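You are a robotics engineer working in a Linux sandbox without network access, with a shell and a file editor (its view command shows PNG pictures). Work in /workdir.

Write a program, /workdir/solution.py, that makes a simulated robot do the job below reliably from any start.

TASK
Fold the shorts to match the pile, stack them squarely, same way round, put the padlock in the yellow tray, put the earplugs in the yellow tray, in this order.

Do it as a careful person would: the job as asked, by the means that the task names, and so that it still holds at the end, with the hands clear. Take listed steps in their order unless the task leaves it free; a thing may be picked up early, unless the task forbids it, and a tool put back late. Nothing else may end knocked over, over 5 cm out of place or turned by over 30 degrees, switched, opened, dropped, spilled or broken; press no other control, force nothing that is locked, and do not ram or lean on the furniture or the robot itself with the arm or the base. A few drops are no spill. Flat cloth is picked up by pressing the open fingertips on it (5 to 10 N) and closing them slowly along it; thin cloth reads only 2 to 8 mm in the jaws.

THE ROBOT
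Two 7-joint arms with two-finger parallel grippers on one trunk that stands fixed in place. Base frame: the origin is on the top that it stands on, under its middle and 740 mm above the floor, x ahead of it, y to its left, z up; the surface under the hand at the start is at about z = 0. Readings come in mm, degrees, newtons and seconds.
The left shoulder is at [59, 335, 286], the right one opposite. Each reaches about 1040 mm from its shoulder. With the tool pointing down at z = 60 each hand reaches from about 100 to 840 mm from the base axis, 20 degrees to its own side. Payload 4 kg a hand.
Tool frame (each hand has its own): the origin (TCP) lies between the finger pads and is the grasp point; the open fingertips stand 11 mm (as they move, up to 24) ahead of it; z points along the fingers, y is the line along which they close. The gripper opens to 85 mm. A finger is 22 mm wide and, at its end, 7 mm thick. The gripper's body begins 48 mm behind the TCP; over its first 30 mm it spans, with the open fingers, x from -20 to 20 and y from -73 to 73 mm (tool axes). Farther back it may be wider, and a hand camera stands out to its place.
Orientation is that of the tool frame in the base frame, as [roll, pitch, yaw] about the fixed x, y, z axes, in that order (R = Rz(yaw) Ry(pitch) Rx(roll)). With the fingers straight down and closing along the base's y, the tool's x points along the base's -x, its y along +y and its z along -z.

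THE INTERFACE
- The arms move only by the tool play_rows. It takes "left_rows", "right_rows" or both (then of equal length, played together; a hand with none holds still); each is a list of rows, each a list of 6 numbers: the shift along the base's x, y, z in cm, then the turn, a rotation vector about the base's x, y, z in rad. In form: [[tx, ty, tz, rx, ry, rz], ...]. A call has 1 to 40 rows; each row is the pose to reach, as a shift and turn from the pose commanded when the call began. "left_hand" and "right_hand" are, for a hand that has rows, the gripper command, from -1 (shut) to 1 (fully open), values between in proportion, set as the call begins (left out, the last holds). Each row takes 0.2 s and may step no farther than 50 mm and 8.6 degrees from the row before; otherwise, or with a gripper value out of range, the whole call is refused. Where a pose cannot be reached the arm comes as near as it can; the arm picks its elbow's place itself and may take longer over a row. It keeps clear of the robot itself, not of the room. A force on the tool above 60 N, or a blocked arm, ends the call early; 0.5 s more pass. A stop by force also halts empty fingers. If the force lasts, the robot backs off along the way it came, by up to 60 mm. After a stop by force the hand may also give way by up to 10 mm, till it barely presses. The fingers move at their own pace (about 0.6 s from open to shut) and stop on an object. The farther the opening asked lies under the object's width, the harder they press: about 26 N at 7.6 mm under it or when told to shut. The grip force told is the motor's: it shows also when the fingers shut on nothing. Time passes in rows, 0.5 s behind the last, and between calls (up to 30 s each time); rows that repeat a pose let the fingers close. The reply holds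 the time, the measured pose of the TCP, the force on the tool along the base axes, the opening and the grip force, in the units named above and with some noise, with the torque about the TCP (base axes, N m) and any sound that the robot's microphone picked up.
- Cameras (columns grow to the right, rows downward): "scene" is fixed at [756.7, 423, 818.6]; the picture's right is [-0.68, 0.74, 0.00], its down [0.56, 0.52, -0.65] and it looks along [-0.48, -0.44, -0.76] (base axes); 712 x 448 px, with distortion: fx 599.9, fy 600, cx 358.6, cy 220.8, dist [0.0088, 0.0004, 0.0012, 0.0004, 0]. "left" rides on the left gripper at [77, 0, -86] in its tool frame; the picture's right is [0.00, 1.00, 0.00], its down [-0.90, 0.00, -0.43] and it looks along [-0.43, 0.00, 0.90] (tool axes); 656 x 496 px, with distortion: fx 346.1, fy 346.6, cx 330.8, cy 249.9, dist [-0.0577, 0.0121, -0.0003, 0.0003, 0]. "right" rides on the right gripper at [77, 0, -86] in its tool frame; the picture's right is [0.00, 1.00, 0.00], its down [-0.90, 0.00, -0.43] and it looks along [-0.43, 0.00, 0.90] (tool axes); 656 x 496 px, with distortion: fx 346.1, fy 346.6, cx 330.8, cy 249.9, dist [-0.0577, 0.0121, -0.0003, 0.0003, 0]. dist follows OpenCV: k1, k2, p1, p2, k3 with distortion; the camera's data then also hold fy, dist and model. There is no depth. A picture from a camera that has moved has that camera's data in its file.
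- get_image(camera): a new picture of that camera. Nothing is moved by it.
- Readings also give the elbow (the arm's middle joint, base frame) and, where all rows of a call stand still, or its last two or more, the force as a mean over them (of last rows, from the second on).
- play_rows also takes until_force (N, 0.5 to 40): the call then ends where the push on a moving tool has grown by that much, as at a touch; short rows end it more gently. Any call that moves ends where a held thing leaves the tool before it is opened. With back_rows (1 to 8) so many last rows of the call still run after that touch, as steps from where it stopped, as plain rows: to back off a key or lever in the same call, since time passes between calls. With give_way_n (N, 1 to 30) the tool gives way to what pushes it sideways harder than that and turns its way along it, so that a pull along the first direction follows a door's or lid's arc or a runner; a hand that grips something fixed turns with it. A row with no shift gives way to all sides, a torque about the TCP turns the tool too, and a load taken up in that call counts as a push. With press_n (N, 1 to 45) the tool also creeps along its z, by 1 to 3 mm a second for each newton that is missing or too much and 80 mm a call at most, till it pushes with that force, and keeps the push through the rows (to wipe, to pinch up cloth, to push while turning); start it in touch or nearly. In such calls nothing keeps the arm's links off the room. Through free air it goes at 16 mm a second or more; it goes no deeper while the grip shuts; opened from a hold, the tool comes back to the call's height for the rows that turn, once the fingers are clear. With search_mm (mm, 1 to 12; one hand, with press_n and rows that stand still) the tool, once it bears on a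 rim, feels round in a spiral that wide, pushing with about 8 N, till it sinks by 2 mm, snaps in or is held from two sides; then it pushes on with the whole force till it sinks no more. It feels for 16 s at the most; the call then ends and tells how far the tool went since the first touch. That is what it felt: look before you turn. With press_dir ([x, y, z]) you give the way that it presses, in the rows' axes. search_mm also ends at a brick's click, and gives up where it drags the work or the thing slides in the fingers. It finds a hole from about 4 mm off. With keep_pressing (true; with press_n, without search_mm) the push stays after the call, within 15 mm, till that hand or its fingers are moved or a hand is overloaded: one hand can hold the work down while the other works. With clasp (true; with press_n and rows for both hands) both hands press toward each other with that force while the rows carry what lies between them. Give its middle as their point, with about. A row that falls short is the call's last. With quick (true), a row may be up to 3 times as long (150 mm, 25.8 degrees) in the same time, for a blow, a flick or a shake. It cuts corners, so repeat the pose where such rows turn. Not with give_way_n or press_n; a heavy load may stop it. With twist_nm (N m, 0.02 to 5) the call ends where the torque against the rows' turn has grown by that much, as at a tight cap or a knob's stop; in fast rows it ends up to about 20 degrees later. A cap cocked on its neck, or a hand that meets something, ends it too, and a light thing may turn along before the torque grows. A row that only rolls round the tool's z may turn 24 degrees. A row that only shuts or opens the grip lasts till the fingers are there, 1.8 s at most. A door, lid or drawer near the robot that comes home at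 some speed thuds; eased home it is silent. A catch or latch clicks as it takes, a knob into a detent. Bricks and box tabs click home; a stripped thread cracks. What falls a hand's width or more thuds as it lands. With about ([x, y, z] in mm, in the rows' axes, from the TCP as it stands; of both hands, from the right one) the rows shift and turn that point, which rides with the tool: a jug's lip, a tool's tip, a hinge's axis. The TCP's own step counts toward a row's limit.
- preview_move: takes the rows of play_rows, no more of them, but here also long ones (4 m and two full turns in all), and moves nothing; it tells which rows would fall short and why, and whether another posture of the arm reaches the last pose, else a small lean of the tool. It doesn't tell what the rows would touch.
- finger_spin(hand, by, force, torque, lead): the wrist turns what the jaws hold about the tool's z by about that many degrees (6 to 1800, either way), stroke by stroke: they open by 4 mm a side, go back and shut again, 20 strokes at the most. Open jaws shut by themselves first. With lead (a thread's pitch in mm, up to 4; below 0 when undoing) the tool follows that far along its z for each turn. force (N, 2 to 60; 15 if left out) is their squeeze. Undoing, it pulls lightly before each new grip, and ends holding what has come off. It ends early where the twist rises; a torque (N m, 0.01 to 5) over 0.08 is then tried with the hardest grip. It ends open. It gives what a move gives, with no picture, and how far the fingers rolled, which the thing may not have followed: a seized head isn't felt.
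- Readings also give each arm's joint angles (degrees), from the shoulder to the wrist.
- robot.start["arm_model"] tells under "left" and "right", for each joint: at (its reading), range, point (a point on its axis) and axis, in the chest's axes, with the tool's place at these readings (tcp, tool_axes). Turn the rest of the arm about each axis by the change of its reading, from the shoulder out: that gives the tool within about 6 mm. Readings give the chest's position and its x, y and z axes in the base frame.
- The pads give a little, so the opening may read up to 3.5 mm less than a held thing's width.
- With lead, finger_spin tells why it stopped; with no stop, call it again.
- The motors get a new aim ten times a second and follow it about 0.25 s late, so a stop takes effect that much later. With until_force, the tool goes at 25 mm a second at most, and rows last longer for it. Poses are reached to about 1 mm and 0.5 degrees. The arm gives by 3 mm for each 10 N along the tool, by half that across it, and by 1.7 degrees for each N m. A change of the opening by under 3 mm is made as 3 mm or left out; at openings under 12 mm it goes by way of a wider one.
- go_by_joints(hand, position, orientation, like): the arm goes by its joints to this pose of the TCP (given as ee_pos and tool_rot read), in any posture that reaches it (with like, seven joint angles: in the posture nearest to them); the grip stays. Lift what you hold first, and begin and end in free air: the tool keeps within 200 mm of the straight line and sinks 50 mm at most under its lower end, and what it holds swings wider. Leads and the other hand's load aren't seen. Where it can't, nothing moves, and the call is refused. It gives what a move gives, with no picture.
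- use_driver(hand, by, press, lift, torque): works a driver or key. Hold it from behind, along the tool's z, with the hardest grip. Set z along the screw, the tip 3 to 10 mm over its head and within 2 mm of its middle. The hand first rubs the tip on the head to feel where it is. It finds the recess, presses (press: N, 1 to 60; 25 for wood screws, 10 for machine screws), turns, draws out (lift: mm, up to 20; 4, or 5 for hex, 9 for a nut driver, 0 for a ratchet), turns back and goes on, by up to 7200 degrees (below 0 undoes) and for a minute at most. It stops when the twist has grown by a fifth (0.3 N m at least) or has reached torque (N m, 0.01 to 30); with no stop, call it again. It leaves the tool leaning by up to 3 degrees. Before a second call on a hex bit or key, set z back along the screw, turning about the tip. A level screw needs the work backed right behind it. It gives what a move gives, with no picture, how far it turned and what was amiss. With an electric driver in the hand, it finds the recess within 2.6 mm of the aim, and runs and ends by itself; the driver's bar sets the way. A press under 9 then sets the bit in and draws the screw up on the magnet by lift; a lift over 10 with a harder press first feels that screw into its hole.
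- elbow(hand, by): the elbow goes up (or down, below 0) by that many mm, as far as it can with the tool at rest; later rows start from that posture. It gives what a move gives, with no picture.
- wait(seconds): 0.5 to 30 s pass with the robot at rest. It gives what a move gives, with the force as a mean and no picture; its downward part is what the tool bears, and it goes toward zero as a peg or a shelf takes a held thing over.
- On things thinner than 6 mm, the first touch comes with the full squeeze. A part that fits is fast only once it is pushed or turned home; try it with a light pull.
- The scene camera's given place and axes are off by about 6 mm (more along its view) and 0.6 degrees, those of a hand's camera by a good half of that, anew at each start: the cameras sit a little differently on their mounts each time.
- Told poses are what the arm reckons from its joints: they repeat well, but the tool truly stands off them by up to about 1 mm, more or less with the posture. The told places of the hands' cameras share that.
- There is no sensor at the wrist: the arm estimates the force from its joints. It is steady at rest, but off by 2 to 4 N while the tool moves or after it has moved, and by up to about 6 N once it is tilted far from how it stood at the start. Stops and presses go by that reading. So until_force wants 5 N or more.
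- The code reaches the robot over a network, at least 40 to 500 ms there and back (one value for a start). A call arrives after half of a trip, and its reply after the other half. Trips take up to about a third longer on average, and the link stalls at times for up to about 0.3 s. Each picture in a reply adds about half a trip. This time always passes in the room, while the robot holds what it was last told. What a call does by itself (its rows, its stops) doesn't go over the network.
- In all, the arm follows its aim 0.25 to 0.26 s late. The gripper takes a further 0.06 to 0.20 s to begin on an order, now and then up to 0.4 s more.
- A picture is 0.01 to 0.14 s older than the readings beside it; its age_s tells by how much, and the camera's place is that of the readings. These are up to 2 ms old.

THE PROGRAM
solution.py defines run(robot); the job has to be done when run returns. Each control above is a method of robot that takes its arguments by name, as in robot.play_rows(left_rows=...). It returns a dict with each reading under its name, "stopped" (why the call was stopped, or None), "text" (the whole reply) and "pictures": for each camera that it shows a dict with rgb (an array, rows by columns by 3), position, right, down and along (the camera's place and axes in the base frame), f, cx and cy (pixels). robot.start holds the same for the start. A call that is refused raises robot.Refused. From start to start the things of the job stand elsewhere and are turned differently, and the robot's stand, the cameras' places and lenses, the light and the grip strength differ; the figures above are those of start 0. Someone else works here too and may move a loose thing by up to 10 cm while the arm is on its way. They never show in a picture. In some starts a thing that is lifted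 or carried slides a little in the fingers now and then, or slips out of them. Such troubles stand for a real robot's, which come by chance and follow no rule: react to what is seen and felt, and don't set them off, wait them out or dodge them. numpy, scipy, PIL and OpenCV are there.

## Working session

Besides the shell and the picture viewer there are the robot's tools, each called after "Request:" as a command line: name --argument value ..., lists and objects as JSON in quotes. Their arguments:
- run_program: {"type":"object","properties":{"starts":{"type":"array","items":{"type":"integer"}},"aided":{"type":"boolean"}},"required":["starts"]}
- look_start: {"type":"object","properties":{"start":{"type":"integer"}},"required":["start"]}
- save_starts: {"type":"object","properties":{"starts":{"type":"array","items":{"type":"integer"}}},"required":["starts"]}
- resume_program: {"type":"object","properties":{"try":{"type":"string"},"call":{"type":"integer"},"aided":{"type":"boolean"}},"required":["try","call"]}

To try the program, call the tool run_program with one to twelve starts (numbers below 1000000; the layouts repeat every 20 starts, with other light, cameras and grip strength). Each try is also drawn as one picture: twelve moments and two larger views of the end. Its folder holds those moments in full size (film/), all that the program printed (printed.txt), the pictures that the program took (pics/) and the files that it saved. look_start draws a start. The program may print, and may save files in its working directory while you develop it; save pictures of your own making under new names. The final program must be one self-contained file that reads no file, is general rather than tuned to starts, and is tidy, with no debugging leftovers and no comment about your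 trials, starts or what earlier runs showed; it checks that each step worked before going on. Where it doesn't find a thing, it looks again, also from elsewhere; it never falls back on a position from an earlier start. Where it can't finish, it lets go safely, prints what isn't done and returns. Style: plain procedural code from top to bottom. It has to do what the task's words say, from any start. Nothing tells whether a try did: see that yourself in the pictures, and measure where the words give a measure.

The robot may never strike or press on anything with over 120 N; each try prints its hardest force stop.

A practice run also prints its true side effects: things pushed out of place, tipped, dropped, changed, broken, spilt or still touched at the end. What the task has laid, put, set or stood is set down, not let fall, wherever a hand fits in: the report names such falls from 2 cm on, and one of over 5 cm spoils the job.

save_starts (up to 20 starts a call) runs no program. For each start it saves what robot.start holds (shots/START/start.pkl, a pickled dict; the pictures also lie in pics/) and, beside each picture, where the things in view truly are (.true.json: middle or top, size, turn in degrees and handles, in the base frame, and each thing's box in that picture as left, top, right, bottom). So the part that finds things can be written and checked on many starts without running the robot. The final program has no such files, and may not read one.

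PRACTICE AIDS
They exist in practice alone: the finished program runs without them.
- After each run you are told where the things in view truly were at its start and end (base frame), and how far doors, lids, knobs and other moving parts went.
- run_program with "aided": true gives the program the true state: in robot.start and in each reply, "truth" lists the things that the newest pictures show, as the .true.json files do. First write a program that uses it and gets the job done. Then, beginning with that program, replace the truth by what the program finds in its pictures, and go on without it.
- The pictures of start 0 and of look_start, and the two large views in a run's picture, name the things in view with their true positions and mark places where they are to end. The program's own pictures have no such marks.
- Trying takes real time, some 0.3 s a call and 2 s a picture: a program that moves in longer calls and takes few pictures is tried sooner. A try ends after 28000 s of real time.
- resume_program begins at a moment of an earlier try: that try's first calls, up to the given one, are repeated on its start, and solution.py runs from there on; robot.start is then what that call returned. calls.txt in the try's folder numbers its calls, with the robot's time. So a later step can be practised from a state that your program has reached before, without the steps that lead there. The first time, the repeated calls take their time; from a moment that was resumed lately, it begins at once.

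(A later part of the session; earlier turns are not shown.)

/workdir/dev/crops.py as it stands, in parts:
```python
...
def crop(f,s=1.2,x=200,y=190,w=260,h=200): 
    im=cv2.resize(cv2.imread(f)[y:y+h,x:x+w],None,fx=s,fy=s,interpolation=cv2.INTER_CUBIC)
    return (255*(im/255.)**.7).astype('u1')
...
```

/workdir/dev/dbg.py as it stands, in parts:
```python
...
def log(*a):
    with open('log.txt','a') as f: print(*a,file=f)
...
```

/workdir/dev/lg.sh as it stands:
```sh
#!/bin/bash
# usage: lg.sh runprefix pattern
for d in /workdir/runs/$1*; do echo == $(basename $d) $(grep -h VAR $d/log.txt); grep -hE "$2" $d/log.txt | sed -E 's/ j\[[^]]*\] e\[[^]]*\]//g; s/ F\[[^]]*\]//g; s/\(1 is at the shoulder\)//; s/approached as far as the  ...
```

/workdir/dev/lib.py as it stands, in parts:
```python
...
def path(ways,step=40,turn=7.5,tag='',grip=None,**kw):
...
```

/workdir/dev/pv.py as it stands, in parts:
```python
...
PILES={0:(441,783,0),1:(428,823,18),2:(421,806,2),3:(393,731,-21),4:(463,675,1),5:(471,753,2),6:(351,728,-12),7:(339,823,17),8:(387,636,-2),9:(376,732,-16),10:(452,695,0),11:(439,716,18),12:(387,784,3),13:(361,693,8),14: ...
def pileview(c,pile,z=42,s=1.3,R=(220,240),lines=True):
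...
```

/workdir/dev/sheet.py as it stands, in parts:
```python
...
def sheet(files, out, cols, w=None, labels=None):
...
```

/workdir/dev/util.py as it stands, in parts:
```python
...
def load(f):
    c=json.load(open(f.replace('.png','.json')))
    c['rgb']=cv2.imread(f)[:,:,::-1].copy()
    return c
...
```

Request:
run_program --starts '[20,21,23,24,27,28,29,31,32,34,37,38]' --aided true

```text
start 20: the program crashed; ended at 53 s after 35 calls; force stops 0; side effects: none; picture: runs/013_start20/film.png
truly, at the start (base frame, mm): blue work shorts middle [372.0, 295.0, 3.0], its own corners (two of the hem, then the upper outer ends) [[610.0, -22.0, 7.0], [610.0, 612.0, 7.0], [130.0, 493.0, 7.0], [131.0, 100.0, 11.0]], the middle of its top edge [130.0, 295.0, 2.0], 100% lying open; padlock middle [598.0, -195.0, 9.0], turned -116.0 degrees; issue tray top [476.0, -206.0, 4.0], turned 4.0 degrees; earplugs middle [586.0, -82.0, 10.0], turned 82.0 degrees; yellow tray middle [476.0, -206.0, 13.0], turned 4.0 degrees
truly, at the end (base frame, mm): blue work shorts middle [373.0, 436.0, 5.0], its own corners (two of the hem, then the upper outer ends) [[614.0, 600.0, 22.0], [603.0, 615.0, 2.0], [127.0, 483.0, 5.0], [144.0, 490.0, 25.0]], the middle of its top edge [132.0, 307.0, 21.0], 51% lying open; padlock middle [598.0, -195.0, 9.0], turned -116.0 degrees; issue tray top [476.0, -206.0, 4.0], turned 4.0 degrees; earplugs middle [586.0, -82.0, 10.0], turned 82.0 degrees; folded blue shorts middle [444.0, 777.0, 24.0], turned 89.0 degrees; folded blue shorts middle [450.0, 783.0, 8.0], turned 86.0 degrees; yellow tray middle [476.0, -206.0, 13.0], turned 4.0 degrees
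Traceback (most recent call last):
  File "solution.py", line 622, in run
    fold_onto_pile(bot, frame, flat)
    ~~~~~~~~~~~~~~^^^^^^^^^^^^^^^^^^
  File "solution.py", line 485, in fold_onto_pile
    pile_points = find_garment(bot, "pile", to_base(frame, 270, 510), PILE_TOP - 7, 270, (frame[0][1] + 330, 1300))
  File "solution.py", line 263, in find_garment
    raise RuntimeError(f"could not get a clear view of the {name}")
RuntimeError: could not get a clear view of the pile

start 21: the program crashed; ended at 101 s after 65 calls; force stops 0; side effects: none; picture: runs/013_start21/film.png
truly, at the start (base frame, mm): blue work shorts middle [372.0, 295.0, 3.0], its own corners (two of the hem, then the upper outer ends) [[610.0, -22.0, 7.0], [610.0, 612.0, 7.0], [130.0, 493.0, 7.0], [131.0, 100.0, 11.0]], the middle of its top edge [130.0, 295.0, 2.0], 100% lying open; padlock middle [513.0, -129.0, 9.0], turned -68.0 degrees; issue tray top [380.0, -95.0, 4.0], turned 90.0 degrees; earplugs middle [514.0, -240.0, 10.0], turned -52.0 degrees; yellow tray middle [380.0, -95.0, 13.0], turned 90.0 degrees
truly, at the end (base frame, mm): blue work shorts middle [443.0, 805.0, 42.0], its own corners (two of the hem, then the upper outer ends) [[335.0, 910.0, 33.0], [333.0, 947.0, 36.0], [267.0, 787.0, 28.0], [287.0, 824.0, 48.0]], the middle of its top edge [327.0, 645.0, 58.0], 32% lying open; padlock middle [513.0, -129.0, 9.0], turned -68.0 degrees; issue tray top [380.0, -95.0, 4.0], turned 90.0 degrees; earplugs middle [514.0, -240.0, 10.0], turned -52.0 degrees; folded blue shorts middle [429.0, 824.0, 24.0], turned 108.0 degrees; folded blue shorts middle [432.0, 831.0, 8.0], turned 105.0 degrees; yellow tray middle [380.0, -95.0, 13.0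], turned 90.0 degrees
Traceback (most recent call last):
  File "solution.py", line 622, in run
    fold_onto_pile(bot, frame, flat)
    ~~~~~~~~~~~~~~^^^^^^^^^^^^^^^^^^
  File "solution.py", line 538, in fold_onto_pile
    stack = find_garment(bot, "stack", pile_points.mean(axis=0), PILE_TOP + 5, 270, (frame[0][1] + 330, 1300))
  File "solution.py", line 263, in find_garment
    raise RuntimeError(f"could not get a clear view of the {name}")
RuntimeError: could not get a clear view of the stack

start 23: the program ran to its end; ended at 148 s after 99 calls; force stops 0; side effects: none; picture: runs/013_start23/film.png
truly, at the start (base frame, mm): blue work shorts middle [372.0, 195.0, 3.0], its own corners (two of the hem, then the upper outer ends) [[610.0, -122.0, 7.0], [610.0, 512.0, 7.0], [130.0, 393.0, 7.0], [131.0, 0.0, 11.0]], the middle of its top edge [130.0, 195.0, 2.0], 100% lying open; padlock middle [543.0, -240.0, 9.0], turned 69.0 degrees; issue tray top [380.0, -195.0, 4.0], turned 90.0 degrees; earplugs middle [541.0, -175.0, 10.0], turned 86.0 degrees; yellow tray middle [380.0, -195.0, 13.0], turned 90.0 degrees
truly, at the end (base frame, mm): blue work shorts middle [401.0, 705.0, 43.0], its own corners (two of the hem, then the upper outer ends) [[431.0, 822.0, 34.0], [427.0, 871.0, 34.0], [263.0, 803.0, 3.0], [289.0, 825.0, 54.0]], the middle of its top edge [199.0, 664.0, 55.0], 31% lying open; padlock middle [406.0, -186.0, 13.0], turned -179.0 degrees; issue tray top [380.0, -195.0, 4.0], turned 90.0 degrees; earplugs middle [349.0, -189.0, 14.0], turned -180.0 degrees; yellow tray middle [380.0, -195.0, 13.0], turned 90.0 degrees; folded blue shorts middle [394.0, 731.0, 24.0], turned 69.0 degrees; folded blue shorts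 middle [401.0, 735.0, 8.0], turned 66.0 degrees

start 24: the program crashed; ended at 61 s after 33 calls; force stops 0; side effects: none; picture: runs/013_start24/film.png
truly, at the start (base frame, mm): blue work shorts middle [372.0, 145.0, 3.0], its own corners (two of the hem, then the upper outer ends) [[610.0, -172.0, 7.0], [610.0, 462.0, 7.0], [130.0, 343.0, 7.0], [131.0, -50.0, 11.0]], the middle of its top edge [130.0, 145.0, 2.0], 100% lying open; padlock middle [522.0, -288.0, 9.0], turned -1.0 degrees; issue tray top [380.0, -245.0, 4.0], turned 90.0 degrees; earplugs middle [591.0, -358.0, 10.0], turned 145.0 degrees; yellow tray middle [380.0, -245.0, 13.0], turned 90.0 degrees
truly, at the end (base frame, mm): blue work shorts middle [372.0, 145.0, 2.0], its own corners (two of the hem, then the upper outer ends) [[608.0, -173.0, 4.0], [609.0, 463.0, 4.0], [130.0, 343.0, 6.0], [136.0, -40.0, 10.0]], the middle of its top edge [130.0, 145.0, 2.0], 100% lying open; padlock middle [522.0, -288.0, 9.0], turned -1.0 degrees; issue tray top [380.0, -245.0, 4.0], turned 90.0 degrees; earplugs middle [591.0, -358.0, 10.0], turned 145.0 degrees; yellow tray middle [380.0, -245.0, 13.0], turned 90.0 degrees
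Traceback (most recent call last):
  File "solution.py", line 621, in run
    frame, flat = fold_lengthwise(bot)
                  ~~~~~~~~~~~~~~~^^^^^
  File "solution.py", line 460, in fold_lengthwise
    travel(bot, {"right": [shifted(where(bot, "right"), z=100), clear]})
    ~~~~~~^^^^^^^^^^^^^^^^^^^^^^^^^^^^^^^^^^^^^^^^^^^^^^^^^^^^^^^^^^^^^^
  File "solution.py", line 165, in travel
    stopped = move(bot, ways, step, grip)
  File "solution.py", line 157, in move
    stopped = play(bot, rows, grip, **options)
  File "solution.py", line 122, in play
    bot["reply"] = bot["robot"].play_rows(**options)
                   ~~~~~~~~~~~~~~~~~~~~~~^^^^^^^^^^^
Refused: row 1 steps farther than a row can; nothing moved

start 27: the program ran to its end; ended at 207 s after 120 calls; force stops 0; side effects: none; picture: runs/013_start27/film.png
truly, at the start (base frame, mm): blue work shorts middle [372.0, 295.0, 3.0], its own corners (two of the hem, then the upper outer ends) [[610.0, -22.0, 7.0], [610.0, 612.0, 7.0], [130.0, 493.0, 7.0], [131.0, 100.0, 11.0]], the middle of its top edge [130.0, 295.0, 2.0], 100% lying open; padlock middle [563.0, -235.0, 9.0], turned 135.0 degrees; issue tray top [380.0, -95.0, 4.0], turned 90.0 degrees; earplugs middle [583.0, -116.0, 10.0], turned 100.0 degrees; yellow tray middle [380.0, -95.0, 13.0], turned 90.0 degrees
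truly, at the end (base frame, mm): blue work shorts middle [362.0, 799.0, 41.0], its own corners (two of the hem, then the upper outer ends) [[259.0, 893.0, 33.0], [240.0, 933.0, 33.0], [191.0, 785.0, 33.0], [195.0, 813.0, 48.0]], the middle of its top edge [252.0, 632.0, 55.0], 32% lying open; padlock middle [408.0, -95.0, 13.0], turned -178.0 degrees; issue tray top [380.0, -95.0, 4.0], turned 90.0 degrees; earplugs middle [351.0, -95.0, 14.0], turned -180.0 degrees; yellow tray middle [380.0, -95.0, 13.0], turned 90.0 degrees; folded blue shorts middle [339.0, 824.0, 24.0], turned 107.0 degrees; folded blue shorts middle [342.0, 831.0, 8.0], turned 105.0 degrees

start 28: the program ran to its end; ended at 138 s after 98 calls; force stops 0; side effects: padlock was let fall 3 cm into its place; picture: runs/013_start28/film.png
truly, at the start (base frame, mm): blue work shorts middle [372.0, 95.0, 3.0], its own corners (two of the hem, then the upper outer ends) [[610.0, -222.0, 7.0], [610.0, 412.0, 7.0], [130.0, 293.0, 7.0], [131.0, -100.0, 11.0]], the middle of its top edge [130.0, 95.0, 2.0], 100% lying open; padlock middle [612.0, -283.0, 9.0], turned -137.0 degrees; issue tray top [380.0, -295.0, 4.0], turned 90.0 degrees; earplugs middle [512.0, -266.0, 10.0], turned 79.0 degrees; yellow tray middle [380.0, -295.0, 13.0], turned 90.0 degrees
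truly, at the end (base frame, mm): blue work shorts middle [372.0, 576.0, 44.0], its own corners (two of the hem, then the upper outer ends) [[323.0, 744.0, 34.0], [238.0, 541.0, 15.0], [203.0, 577.0, 18.0], [244.0, 642.0, 43.0]], the middle of its top edge [248.0, 461.0, 33.0], 31% lying open; padlock middle [411.0, -308.0, 13.0], turned -6.0 degrees; issue tray top [380.0, -295.0, 4.0], turned 90.0 degrees; earplugs middle [347.0, -289.0, 14.0], turned -180.0 degrees; yellow tray middle [380.0, -295.0, 13.0], turned 90.0 degrees; folded blue shorts middle [387.0, 636.0, 24.0], turned 89.0 degrees; folded blue shorts middle [393.0, 642.0, 8.0], turned 86.0 degrees

start 29: the program ran to its end; ended at 149 s after 99 calls; force stops 0; side effects: none; picture: runs/013_start29/film.png
truly, at the start (base frame, mm): blue work shorts middle [372.0, 195.0, 3.0], its own corners (two of the hem, then the upper outer ends) [[610.0, -122.0, 7.0], [610.0, 512.0, 7.0], [130.0, 393.0, 7.0], [131.0, 0.0, 11.0]], the middle of its top edge [130.0, 195.0, 2.0], 100% lying open; padlock middle [591.0, -268.0, 9.0], turned -6.0 degrees; issue tray top [380.0, -195.0, 4.0], turned 90.0 degrees; earplugs middle [514.0, -188.0, 10.0], turned -129.0 degrees; yellow tray middle [380.0, -195.0, 13.0], turned 90.0 degrees
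truly, at the end (base frame, mm): blue work shorts middle [354.0, 670.0, 44.0], its own corners (two of the hem, then the upper outer ends) [[389.0, 816.0, 36.0], [290.0, 793.0, 34.0], [182.0, 693.0, 10.0], [244.0, 779.0, 44.0]], the middle of its top edge [200.0, 600.0, 38.0], 30% lying open; padlock middle [412.0, -195.0, 13.0], turned 0.0 degrees; issue tray top [380.0, -195.0, 4.0], turned 90.0 degrees; earplugs middle [356.0, -193.0, 14.0], turned 0.0 degrees; yellow tray middle [380.0, -195.0, 13.0], turned 90.0 degrees; folded blue shorts middle [376.0, 733.0, 24.0], turned 74.0 degrees; folded blue shorts middle [383.0, 737.0, 8.0], turned 71.0 degrees

start 31: the program ran to its end; ended at 151 s after 99 calls; force stops 0; side effects: none; picture: runs/013_start31/film.png
truly, at the start (base frame, mm): blue work shorts middle [372.0, 195.0, 3.0], its own corners (two of the hem, then the upper outer ends) [[610.0, -122.0, 7.0], [610.0, 512.0, 7.0], [130.0, 393.0, 7.0], [131.0, 0.0, 11.0]], the middle of its top edge [130.0, 195.0, 2.0], 100% lying open; padlock middle [555.0, -269.0, 9.0], turned -85.0 degrees; issue tray top [380.0, -195.0, 4.0], turned 90.0 degrees; earplugs middle [562.0, -195.0, 10.0], turned 31.0 degrees; yellow tray middle [380.0, -195.0, 13.0], turned 90.0 degrees
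truly, at the end (base frame, mm): blue work shorts middle [448.0, 698.0, 41.0], its own corners (two of the hem, then the upper outer ends) [[350.0, 815.0, 33.0], [339.0, 835.0, 32.0], [268.0, 692.0, 16.0], [292.0, 705.0, 56.0]], the middle of its top edge [325.0, 533.0, 51.0], 32% lying open; padlock middle [409.0, -190.0, 13.0], turned -1.0 degrees; issue tray top [380.0, -195.0, 4.0], turned 90.0 degrees; earplugs middle [351.0, -185.0, 14.0], turned -179.0 degrees; yellow tray middle [380.0, -195.0, 13.0], turned 90.0 degrees; folded blue shorts middle [440.0, 718.0, 24.0], turned 108.0 degrees; folded blue shorts middle [443.0, 724.0, 8.0], turned 106.0 degrees

start 32: the program ran to its end; ended at 183 s after 103 calls; force stops 0; side effects: none; picture: runs/013_start32/film.png
truly, at the start (base frame, mm): blue work shorts middle [372.0, 295.0, 3.0], its own corners (two of the hem, then the upper outer ends) [[610.0, -22.0, 7.0], [610.0, 612.0, 7.0], [130.0, 493.0, 7.0], [131.0, 100.0, 11.0]], the middle of its top edge [130.0, 295.0, 2.0], 100% lying open; padlock middle [554.0, -108.0, 9.0], turned 1.0 degrees; issue tray top [380.0, -95.0, 4.0], turned 90.0 degrees; earplugs middle [403.0, -260.0, 10.0], turned 161.0 degrees; yellow tray middle [380.0, -95.0, 13.0], turned 90.0 degrees
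truly, at the end (base frame, mm): blue work shorts middle [343.0, 672.0, 37.0], its own corners (two of the hem, then the upper outer ends) [[293.0, 857.0, 33.0], [159.0, 575.0, 7.0], [207.0, 536.0, 4.0], [237.0, 799.0, 49.0]], the middle of its top edge [235.0, 617.0, 58.0], 37% lying open; padlock middle [406.0, -96.0, 13.0], turned 0.0 degrees; issue tray top [380.0, -95.0, 4.0], turned 90.0 degrees; earplugs middle [349.0, -95.0, 14.0], turned -179.0 degrees; yellow tray middle [380.0, -95.0, 13.0], turned 90.0 degrees; folded blue shorts middle [387.0, 785.0, 24.0], turned 93.0 degrees; folded blue shorts middle [393.0, 791.0, 8.0], turned 91.0 degrees

start 34: the program ran to its end; ended at 187 s after 105 calls; force stops 0; side effects: none; picture: runs/013_start34/film.png
truly, at the start (base frame, mm): blue work shorts middle [372.0, 295.0, 3.0], its own corners (two of the hem, then the upper outer ends) [[610.0, -22.0, 7.0], [610.0, 612.0, 7.0], [130.0, 493.0, 7.0], [131.0, 100.0, 11.0]], the middle of its top edge [130.0, 295.0, 2.0], 100% lying open; padlock middle [514.0, -76.0, 9.0], turned 47.0 degrees; issue tray top [380.0, -95.0, 4.0], turned 90.0 degrees; earplugs middle [589.0, -198.0, 10.0], turned 44.0 degrees; yellow tray middle [380.0, -95.0, 13.0], turned 90.0 degrees
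truly, at the end (base frame, mm): blue work shorts middle [417.0, 746.0, 42.0], its own corners (two of the hem, then the upper outer ends) [[383.0, 877.0, 34.0], [323.0, 891.0, 33.0], [243.0, 750.0, 33.0], [255.0, 772.0, 53.0]], the middle of its top edge [290.0, 588.0, 42.0], 31% lying open; padlock middle [404.0, -87.0, 13.0], turned -178.0 degrees; issue tray top [380.0, -95.0, 4.0], turned 90.0 degrees; earplugs middle [346.0, -90.0, 14.0], turned 179.0 degrees; yellow tray middle [380.0, -95.0, 13.0], turned 90.0 degrees; folded blue shorts middle [397.0, 780.0, 24.0], turned 97.0 degrees; folded blue shorts middle [402.0, 786.0, 8.0], turned 94.0 degrees

start 37: the program ran to its end; ended at 155 s after 105 calls; force stops 0; side effects: none; picture: runs/013_start37/film.png
truly, at the start (base frame, mm): blue work shorts middle [372.0, 195.0, 3.0], its own corners (two of the hem, then the upper outer ends) [[610.0, -122.0, 7.0], [610.0, 512.0, 7.0], [130.0, 393.0, 7.0], [131.0, 0.0, 11.0]], the middle of its top edge [130.0, 195.0, 2.0], 100% lying open; padlock middle [524.0, -198.0, 9.0], turned -12.0 degrees; issue tray top [380.0, -195.0, 4.0], turned 90.0 degrees; earplugs middle [606.0, -202.0, 10.0], turned -118.0 degrees; yellow tray middle [380.0, -195.0, 13.0], turned 90.0 degrees
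truly, at the end (base frame, mm): blue work shorts middle [468.0, 719.0, 42.0], its own corners (two of the hem, then the upper outer ends) [[359.0, 820.0, 34.0], [346.0, 857.0, 34.0], [298.0, 700.0, 35.0], [305.0, 725.0, 45.0]], the middle of its top edge [370.0, 540.0, 55.0], 31% lying open; padlock middle [408.0, -194.0, 13.0], turned -1.0 degrees; issue tray top [380.0, -195.0, 4.0], turned 90.0 degrees; earplugs middle [350.0, -195.0, 14.0], turned 0.0 degrees; yellow tray middle [380.0, -195.0, 13.0], turned 90.0 degrees; folded blue shorts middle [438.0, 730.0, 24.0], turned 111.0 degrees

start 38: the program ran to its end; ended at 163 s after 99 calls; force stops 0; side effects: none; picture: runs/013_start38/film.png
truly, at the start (base frame, mm): blue work shorts middle [372.0, 295.0, 3.0], its own corners (two of the hem, then the upper outer ends) [[610.0, -22.0, 7.0], [610.0, 612.0, 7.0], [130.0, 493.0, 7.0], [131.0, 100.0, 11.0]], the middle of its top edge [130.0, 295.0, 2.0], 100% lying open; padlock middle [546.0, -61.0, 9.0], turned 103.0 degrees; issue tray top [380.0, -95.0, 4.0], turned 90.0 degrees; earplugs middle [472.0, -255.0, 10.0], turned 173.0 degrees; yellow tray middle [380.0, -95.0, 13.0], turned 90.0 degrees
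truly, at the end (base frame, mm): blue work shorts middle [408.0, 805.0, 43.0], its own corners (two of the hem, then the upper outer ends) [[384.0, 921.0, 34.0], [290.0, 939.0, 35.0], [244.0, 821.0, 34.0], [261.0, 854.0, 49.0]], the middle of its top edge [277.0, 674.0, 58.0], 30% lying open; padlock middle [413.0, -96.0, 13.0], turned -179.0 degrees; issue tray top [380.0, -95.0, 4.0], turned 90.0 degrees; earplugs middle [356.0, -95.0, 14.0], turned -179.0 degrees; yellow tray middle [380.0, -95.0, 13.0], turned 90.0 degrees; folded blue shorts middle [385.0, 834.0, 24.0], turned 102.0 degrees; folded blue shorts middle [388.0, 840.0, 8.0], turned 99.0 degrees
```

```bash
cd /workdir; cat > dev/pv2.py <<'E'
import sys,glob,re,os
sys.path.insert(0,'/workdir/dev')
from pv import *
def tagged(d):
    """(tag, camera, file) of each picture in order"""
    fs=[f for f in sorted(glob.glob(d+'/pics/*.png')) if '/000_' not in f]
    L=[l.split() for l in open(d+'/log.txt') if re.match(r'#\d+ pic (left|right|scene)',l)]
    return [((l+[''])[3],l[2],f) for l,f in zip(L,fs)]
def get(d,tag,cam='left'): return [f for t,c,f in tagged(d) if t==tag and c==cam]
def runs(p): return sorted(glob.glob(f'/workdir/runs/{p}*'),key=lambda d:int(d.split('start')[1]))
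def pile(d):
    L=re.findall(r'TPILE \[([-\d.]+), ([-\d.]+), [-\d.]+\] ([-\d.]+)',open(d+'/log.txt').read())
    if not L: return PILES[int(d.split('start')[1])%20]
    x,y,t=map(float,L[-1]); return x,y,(t+45)%90-45
if __name__=='__main__':
    ims=[];lab=[]
    for d in runs(sys.argv[1]):
        s=int(d.split('start')[1]); f=get(d,'judge')
        if f: ims.append(pileview(load(f[-1]),pile(d),s=1.05,R=(215,215))); lab.append(str(s))
    sheet(ims,'/workdir/dev/s.jpg',4,labels=lab)
E
python3 dev/pv2.py 013; dev/lg.sh 013 'FLAT|PILE |HALF|DRAG|JUDGE|STACK|reach|stopped|short' 200 | grep -v TPILE
```

```text
== 013_start20 VAR 0 {'peek': 'pressed closed laid hang over lay drag', 'peekr': 'laid', 'wy': 15, 'wz': 14}
FLAT [133.  298.5] 0.0 476 {'waist': 192, 'hem': 310} 242216
== 013_start21 VAR 1 {'peek': 'pressed closed laid hang over lay drag', 'peekr': 'laid', 'wy': 0, 'wz': 20, 'op': 30}
FLAT [129.  297.3] -0.2 479 {'waist': 193, 'hem': 313} 245316
PILE [344.8 635.5] 17.4 268.7 73276
HALF [132.7 299.6] -1.1 474.0 0.5 221 318.0
DRAG 250 262
== 013_start23 VAR 3 {'peek': 'pressed closed laid hang over lay drag', 'peekr': 'laid', 'wy': 15, 'wz': 14}
FLAT [129.  194.4] -0.4 483 {'waist': 195, 'hem': 318} 250496
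PILE [211.6 640.7] -22.0 272.4 74300
HALF [131.1 203.2] -1.2 481.2 0.505 224 318.0
DRAG 90 187
STACK -25.0 19.0 -12.0 306.0
JUDGE [2,98,34] [-19,143,34] [-148,20,3] [-132,50,54] [-158,-132,55] [16,-22,43] top 80.0 corners [-160,-143] [144,-140] [137,114] [-130,58]
== 013_start24 VAR 4 {'peek': 'pressed closed laid hang over lay drag', 'peekr': 'laid', 'wy': 0, 'wz': 20, 'op': 30}
FLAT [127.  146.1] 0.0 478 {'waist': 192, 'hem': 312} 244888
#17 t33.4 fold_lengthwise r [337.9,-291.2,267.5] [90,-1,2] o56.0 g0.1 right hand out of reach, : row 3 (row 3: joint 6, 7 at its end ; short by 4.0 mm and 2.0 degrees)
FLAT [131.2 148.9] -0.5 472 {'waist': 189, 'hem': 311} 240992
#22 t46.3 pinch_right_edge l [550.0,-102.0,138.2] [180,8,5] o56.0 g0.0 | r [183.4,-67.6,130.4] [-133,0,5] o56.0 g0.0 right hand out of reach, : row 34 (row 34: joint 1 at its end ; short by 11.0 mm an
#25 t47.6 pinch l [554.7,-108.0,122.2] [180,8,5] o56.0 g0.1 | r [184.4,-66.4,129.6] [-133,0,5] o56.0 g0.0 right hand out of reach, : row 1 (row 1: joint 1 at its end ; short by 17.0 mm and 6.0 degrees
#26 t48.4 pinch l [554.3,-107.6,117.5] [180,8,5] o56.0 g0.2 | r [185.0,-66.0,128.3] [-133,0,6] o56.0 g0.0 right hand out of reach, : row 1 (row 1: joint 1 at its end ; short by 0.0 mm and 0.0 degrees)
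#28 t50.5 pinch l [553.8,-106.8,106.3] [180,8,5] o0.0 g22.4 | r [186.4,-65.2,128.9] [-133,0,6] o0.0 g19.7 right hand out of reach, : row 2 (row 2: joint 1 at its end ; short by 0.0 mm and 0.0 degrees)
#31 t53.1 pinch l [558.5,-113.5,106.5] [180,8,5] o56.4 g0.0 | r [186.4,-65.2,128.8] [-133,0,6] o56.4 g0.1 right hand out of reach, : row 1 (row 1: joint 1 at its end ; short by 10.0 mm and 7.0 degrees
#32 t61.1 fold_lengthwise r [339.6,-288.9,272.4] [90,0,1] o56.4 g0.1 right hand out of reach, : row 37 (row 37: joint 6, 7 at its end ; short by 6.0 mm and 4.0 degrees)
== 013_start27 VAR 7 {'peek': 'pressed closed laid hang over lay drag', 'peekr': 'laid', 'wy': 0, 'wz': 20, 'op': 30}
FLAT [121.  291.7] -0.1 484 {'waist': 194, 'hem': 315} 249596
#17 t39.0 fold_lengthwise r [346.8,-160.4,270.8] [104,0,1] o56.0 g0.0 right hand out of reach, : row 6 (row 6: joint 6, 7 at its end ; short by 12.0 mm and 9.0 degrees)
FLAT [124.3 292.4] 0.2 477 {'waist': 190, 'hem': 310} 243760
PILE [259.4 631.6] 17.4 271.8 74416
HALF [129.6 295.4] -0.0 476.0 0.504 215 310.0
DRAG 215 193
STACK -15.0 17.0 -15.0 306.0
JUDGE [-56,89,33] [-63,133,33] [-153,6,33] [-141,32,48] [-139,-158,55] [15,-31,41] top 74.0 corners [-63,133] [-138,-167] [136,-144] [109,130]
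#96 t170.9 put_in_tray r [406.4,-79.3,7.7] [-90,0,0] o38.0 g31.9 stopped in row 5 (right hand): the force on the tool changed by as much as was asked
== 013_start28 VAR 8 {'peek': 'pressed closed laid hang over lay drag', 'peekr': 'laid', 'wy': 25, 'wz': 12}
FLAT [130.   94.2] -0.1 480 {'waist': 193, 'hem': 316} 246768
PILE [248.8 489.1] -2.3 268.4 73308
HALF [131.1 104.2] -1.2 476.8 0.504 222 317.0
DRAG 20 279
STACK -39.0 4.0 -27.0 305.0
JUDGE [-66,107,34] [-147,-98,15] [-183,-62,18] [-143,4,43] [-136,-177,33] [-14,-60,44] top 72.0 corners [-142,12] [-132,-195] [134,-137] [104,116]
== 013_start29 VAR 9 {'peek': 'pressed closed laid hang over lay drag', 'peekr': 'laid', 'wy': 15, 'wz': 14}
FLAT [133.  200.2] -0.2 477 {'waist': 192, 'hem': 314} 244588
PILE [201.6 625.7] -16.3 268.2 72956
HALF [128.9 206.6] -1.1 474.0 0.5 219 314.0
DRAG 90 174
STACK -30.0 2.0 -40.0 305.0
JUDGE [-10,83,36] [-99,34,34] [-175,-92,10] [-140,8,44] [-133,-176,38] [-4,-67,44] top 71.0 corners [-127,-213] [122,-153] [109,110] [-139,15]
#95 t142.2 put_in_tray r [355.5,-190.1,9.7] [-90,0,0] o36.1 g28.3 stopped in row 5 (right hand): the force on the tool changed by as much as was asked
== 013_start31 VAR 11 {'peek': 'pressed closed laid hang over lay drag', 'peekr': 'laid', 'wy': 25, 'wz': 12}
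FLAT [127.  193.7] -0.1 477 {'waist': 193, 'hem': 312} 244232
PILE [362.2 526.2] 18.1 268.1 73136
HALF [134.6 204.9] -2.3 467.8 0.497 221 319.0
DRAG 165 290
STACK -35.0 4.0 -11.0 305.0
JUDGE [-56,120,33] [-60,142,32] [-172,28,16] [-145,33,56] [-167,-140,51] [1,-21,41] top 68.0 corners [-60,142] [-168,-147] [127,-138] [117,117]
== 013_start32 VAR 12 {'peek': 'pressed closed laid hang over lay drag', 'peekr': 'laid', 'wy': 15, 'wz': 14}
FLAT [119.  299.3] -0.2 485 {'waist': 197, 'hem': 317} 252320
#12 t21.2 pinch l [586.1,0.1,8.6] [180,1,6] o2.8 g35.1 | r [149.8,126.9,5.5] [180,0,7] o4.8 g20.7 stopped in row 1 (left hand): the held thing left the tool
PILE [257.7 618.2] 2.4 271.2 75496
HALF [122.9 301.7] 1.1 484.4 0.484 203 291.0
DRAG 165 191
STACK -116.0 1.0 -102.0 304.0
JUDGE [-90,77,33] [-239,-198,7] [-193,-239,4] [-149,22,49] [-161,-160,58] [-50,-111,37] top 73.0 corners [-250,-199] [-50,-275] [116,77] [-91,91]
#79 t142.9 put_in_tray r [405.7,-110.5,8.1] [-90,0,0] o38.0 g35.0 stopped in row 4 (right hand): the force on the tool changed by as much as was asked
== 013_start34 VAR 14 {'peek': 'pressed closed laid hang over lay drag', 'peekr': 'laid', 'wy': 25, 'wz': 12}
FLAT [127.  293.1] -0.1 485 {'waist': 195, 'hem': 320} 253108
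PILE [283. 610.] 6.8 274.4 76492
HALF [127.7 313. ] -2.3 481.4 0.494 221 319.0
DRAG 180 216
STACK -17.0 16.0 -27.0 310.0
JUDGE [-2,98,34] [-60,119,33] [-157,-11,33] [-142,9,53] [-130,-178,42] [16,-36,42] top 67.0 corners [-60,128] [-127,-184] [140,-148] [132,109]
== 013_start37 VAR 17 {'peek': 'pressed closed laid hang over lay drag', 'peekr': 'laid', 'wy': 25, 'wz': 12}
FLAT [127.  194.7] 0.1 484 {'waist': 197, 'hem': 322} 253484
PILE [364.1 536.9] 20.3 274.6 75488
HALF [126.7 193.2] -0.0 484.0 0.507 227 320.0
DRAG 190 290
STACK -5.0 17.0 -9.0 309.0
JUDGE [-41,112,34] [-40,152,34] [-141,22,35] [-126,43,45] [-132,-153,55] [24,-21,42] top 71.0 corners [-40,152] [-130,-157] [142,-138] [125,132]
== 013_start38 VAR 18 {'peek': 'pressed closed laid hang over lay drag', 'peekr': 'laid', 'wy': 15, 'wz': 14}
FLAT [128.  296.9] -0.1 484 {'waist': 197, 'hem': 320} 252784
PILE [278.8 656.1] 11.5 273.8 75200
HALF [123.  307.7] 1.1 482.0 0.484 207 296.0
DRAG 235 189
STACK -8.0 13.0 -16.0 309.0
JUDGE [17,85,34] [-71,122,35] [-141,17,34] [-117,45,49] [-139,-134,58] [16,-33,43] top 64.0 corners [-71,122] [-140,-150] [123,-157] [138,104]
```

View /workdir/dev/s.jpg

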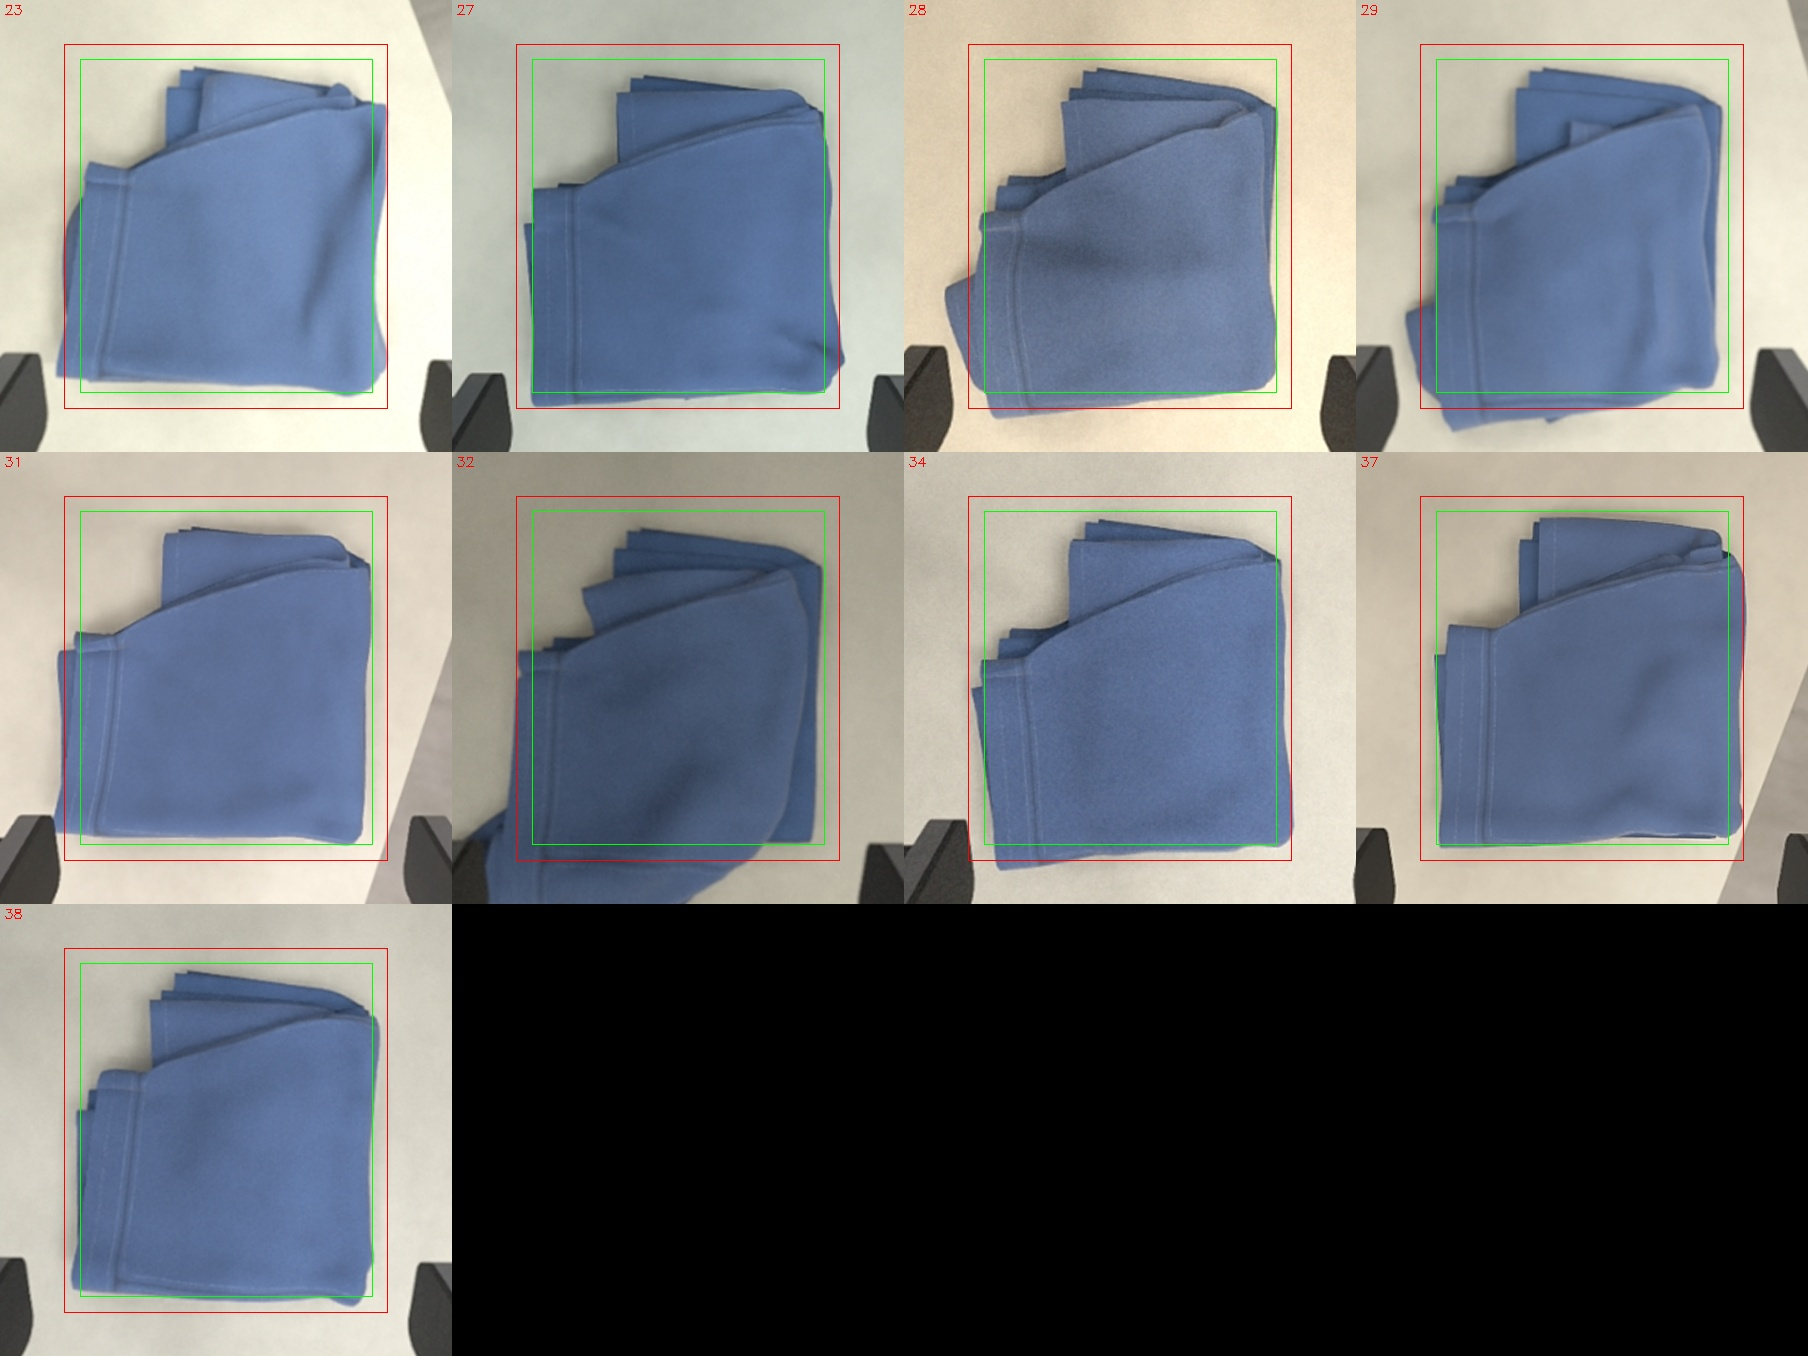

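```bash
cd /workdir; for s in 28 29 32 38 37; do echo == $s; awk '/HALF/{p=1} /STACK/{p=0} p' runs/013_start$s/log.txt | grep -vE "pic|TPILE|TOBJ|survey" | sed -E 's/ j\[[^]]*\] e\[[^]]*\]//g; s/ F\[[^]]*\]//g' | cut -c1-150 | grep -E "TRUTH|pinch|carry" | tail -n +2 | head -14; done; python3 - <<'E'
import sys; sys.path.insert(0,'dev')
from pv2 import *; from crops import crop
ims=[];lab=[]
for d in runs('013'):
    f=get(d,'closed'); g=get(d,'hang')
    if len(f)>=2 and g:
        ims+=[crop(f[-1],1.2,200,150,260,240),crop(g[-1],.8,135,60,390,360)]; lab+=[d[-2:]]*2
sheet(ims,'dev/s.jpg',6,labels=lab)
E
```

```text
== 28
#31 t48.8 pinch l [414.6,320.6,-2.9] [-92,0,1] o70.9 g2.3 | r [410.3,137.1,-2.7] [-91,0,0] o71.2 g2.1
   TRUTH [373,232,5] [[618,377,17],[608,413,3],[130,291,5],[141,282,22]] 25 [131,101,14]
#33 t52.1 pinch l [416.3,320.1,5.2] [-91,1,0] o11.2 g33.6 | r [410.7,140.6,6.2] [-91,0,0] o8.4 g33.0
   TRUTH [380,229,6] [[597,369,20],[596,408,4],[153,281,5],[168,274,23]] 34 [164,93,14]
#35 t55.6 carry l [330.9,320.3,298.8] [-91,0,0] o11.2 g34.1 | r [328.9,136.3,295.2] [-91,0,0] o8.0 g31.7
   TRUTH [326,226,195] [[381,367,127],[367,395,116],[312,262,26],[279,270,56]] 324 [273,95,51]
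   TRUTH [325,226,195] [[372,368,125],[355,398,115],[306,262,26],[279,270,56]] 324 [276,94,51]
#38 t61.0 carry l [198.1,696.4,302.4] [-92,0,-1] o10.4 g31.7 | r [190.6,515.8,300.1] [-92,7,39] o7.6 g29.0
   TRUTH [192,573,190] [[231,742,127],[252,536,33],[142,562,23],[132,633,65]] 331 [178,473,61]
#41 t67.4 carry l [476.1,685.1,46.2] [-92,0,0] o10.4 g30.8 | r [462.9,507.5,55.1] [-92,8,47] o8.0 g31.5
   TRUTH [361,569,46] [[312,738,34],[243,536,18],[204,577,11],[223,635,37]] 84 [236,450,26]
   TRUTH [372,575,44] [[323,743,34],[238,541,16],[203,578,19],[240,638,44]] 71 [249,456,33]
   TRUTH [372,576,44] [[323,744,34],[238,541,15],[203,577,18],[244,642,43]] 72 [248,461,33]
== 29
#31 t55.0 pinch l [411.9,419.2,-3.4] [-91,0,0] o71.5 g3.1 | r [407.4,240.8,-3.1] [-91,0,0] o71.3 g2.7
   TRUTH [372,333,5] [[619,483,10],[605,512,3],[128,387,5],[140,383,24]] 27 [130,202,17]
#33 t57.7 pinch l [413.8,419.6,5.4] [-91,0,0] o11.5 g27.7 | r [406.9,243.1,5.3] [-91,0,0] o10.8 g29.2
   TRUTH [377,332,6] [[600,473,14],[593,506,4],[152,384,5],[167,381,25]] 35 [157,201,17]
#35 t61.2 carry l [328.2,418.5,298.3] [-91,0,0] o11.3 g25.8 | r [327.7,238.1,295.3] [-91,1,4] o9.9 g28.6
   TRUTH [323,326,194] [[382,466,119],[358,496,116],[308,361,27],[283,372,58]] 322 [266,200,52]
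   TRUTH [322,326,194] [[377,465,118],[351,497,115],[305,360,27],[278,372,59]] 322 [274,198,50]
#38 t67.1 carry l [239.4,772.9,302.1] [-106,0,0] o10.8 g25.8 | r [192.7,603.5,301.1] [-107,10,55] o8.1 g22.2
   TRUTH [215,686,198] [[297,812,123],[276,846,117],[222,711,29],[191,730,62]] 326 [135,601,55]
#41 t73.3 carry l [407.4,725.6,46.8] [-107,0,0] o10.3 g24.4 | r [355.8,555.7,56.5] [-106,8,45] o8.1 g22.1
   TRUTH [303,640,39] [[364,799,36],[285,787,34],[192,700,2],[166,721,15]] 80 [156,536,14]
   TRUTH [352,670,44] [[389,816,36],[289,792,34],[183,693,10],[232,770,43]] 72 [198,589,37]
   TRUTH [354,670,44] [[389,816,36],[290,793,34],[182,693,10],[244,779,44]] 71 [200,600,38]
== 32
#31 t60.0 pinch l [399.8,510.5,-1.5] [-89,0,0] o70.4 g0.6 | r [401.7,346.6,-0.3] [-89,2,11] o71.3 g2.3
   TRUTH [367,441,6] [[614,591,16],[605,612,2],[128,488,3],[133,494,31]] 31 [129,313,20]
#33 t63.5 pinch l [402.1,511.1,6.1] [-89,0,0] o11.3 g33.8 | r [400.7,349.6,7.2] [-88,2,11] o8.5 g34.5
   TRUTH [372,441,7] [[590,588,17],[592,612,2],[146,485,4],[158,488,34]] 37 [154,313,24]
#35 t67.8 carry l [317.5,507.3,302.4] [-89,0,0] o9.9 g29.1 | r [324.7,340.0,298.4] [-89,4,19] o7.6 g31.8
   TRUTH [327,395,176] [[344,558,108],[336,345,1],[354,328,14],[304,475,58]] 327 [261,321,62]
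   TRUTH [318,392,177] [[334,557,107],[326,346,1],[336,312,14],[271,474,62]] 327 [254,307,67]
#38 t71.8 carry l [182.7,701.3,306.1] [-88,0,0] o9.7 g29.2 | r [189.0,537.5,306.1] [-88,7,43] o7.1 g30.5
   TRUTH [185,590,184] [[204,748,110],[162,576,1],[223,541,23],[145,661,65]] 339 [129,496,77]
#41 t79.1 carry l [373.9,708.1,45.9] [-88,0,0] o9.9 g28.9 | r [380.2,544.5,46.5] [-88,8,45] o7.1 g31.4
   TRUTH [283,596,34] [[254,750,5],[162,574,2],[211,531,4],[168,665,3]] 81 [189,501,4]
   TRUTH [343,674,38] [[292,857,33],[160,577,9],[207,536,5],[236,800,46]] 74 [236,620,59]
   TRUTH [343,672,37] [[293,857,33],[159,575,7],[207,536,4],[237,799,49]] 73 [235,617,58]
== 38
#31 t55.5 pinch l [403.7,521.4,-2.9] [-89,0,0] o71.3 g2.3 | r [406.3,351.3,0.3] [-89,2,12] o70.7 g2.2
   TRUTH [368,439,5] [[617,590,13],[604,612,2],[127,490,5],[134,489,27]] 27 [128,309,18]
#33 t58.8 pinch l [404.7,521.0,6.1] [-89,0,0] o9.5 g24.4 | r [406.7,353.2,7.2] [-89,2,12] o9.5 g24.5
   TRUTH [375,442,7] [[588,595,12],[576,618,2],[156,496,5],[166,493,28]] 43 [155,317,23]
#35 t63.5 carry l [321.6,517.9,304.5] [-89,0,0] o8.8 g22.6 | r [325.4,347.0,300.3] [-89,3,20] o8.5 g21.0
   TRUTH [320,441,201] [[387,585,133],[314,607,126],[302,502,50],[275,496,71]] 335 [256,339,53]
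   TRUTH [328,441,201] [[386,587,134],[316,607,126],[325,503,49],[293,495,69]] 335 [282,342,47]
#38 t66.9 carry l [156.0,673.5,308.9] [-78,0,0] o8.8 g22.1 | r [190.9,507.5,308.7] [-78,7,39] o7.9 g20.0
   TRUTH [172,598,207] [[206,751,138],[136,760,130],[146,656,54],[121,635,77]] 340 [126,494,61]
#41 t73.8 carry l [340.2,710.8,49.2] [-78,0,0] o9.2 g23.8 | r [375.6,545.1,46.3] [-78,8,44] o7.9 g20.7
   TRUTH [293,617,31] [[270,766,35],[216,768,2],[204,668,1],[184,665,17]] 82 [189,484,9]
   TRUTH [403,800,43] [[381,919,34],[286,935,35],[241,817,33],[249,832,50]] 79 [279,650,55]
   TRUTH [408,805,43] [[384,921,34],[290,939,35],[244,821,34],[261,854,49]] 64 [277,674,58]
== 37
#31 t54.3 pinch l [411.1,420.2,-1.1] [-90,0,0] o70.5 g0.3 | r [411.9,231.6,-2.2] [-90,0,0] o70.7 g2.1
   TRUTH [370,331,5] [[613,485,13],[607,513,3],[129,390,5],[133,380,19]] 28 [129,197,7]
#33 t58.2 pinch l [415.7,420.7,8.8] [-90,1,0] o8.8 g42.0 | r [410.8,233.2,6.0] [-90,0,0] o10.9 g41.0
   TRUTH [376,329,7] [[590,481,14],[586,511,5],[150,378,5],[163,375,21]] 37 [163,187,12]
#35 t61.8 carry l [326.0,418.0,303.9] [-90,-1,0] o7.3 g35.3 | r [331.5,228.3,304.8] [-90,1,4] o10.4 g39.6
   TRUTH [322,324,204] [[370,465,134],[353,497,126],[299,360,36],[279,374,61]] 331 [282,186,60]
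   TRUTH [325,324,204] [[369,467,134],[339,498,124],[306,360,36],[283,374,61]] 332 [301,186,57]
#38 t64.5 carry l [158.5,559.5,309.4] [-70,0,0] o7.3 g34.6 | r [222.8,383.7,309.1] [-70,3,21] o10.4 g39.9
   TRUTH [191,472,209] [[186,622,140],[158,643,130],[173,505,39],[148,508,65]] 338 [200,343,61]
#41 t70.9 carry l [431.0,656.8,49.8] [-70,0,-1] o7.3 g35.8 | r [491.9,487.0,47.4] [-70,8,45] o10.4 g39.8
   TRUTH [384,544,29] [[303,673,4],[285,694,3],[227,532,3],[216,532,16]] 77 [299,359,11]
   TRUTH [463,714,42] [[359,819,33],[346,854,34],[297,698,34],[293,701,47]] 75 [374,525,47]
   TRUTH [468,719,42] [[359,820,34],[346,857,34],[298,700,35],[305,725,45]] 71 [370,540,55]
```

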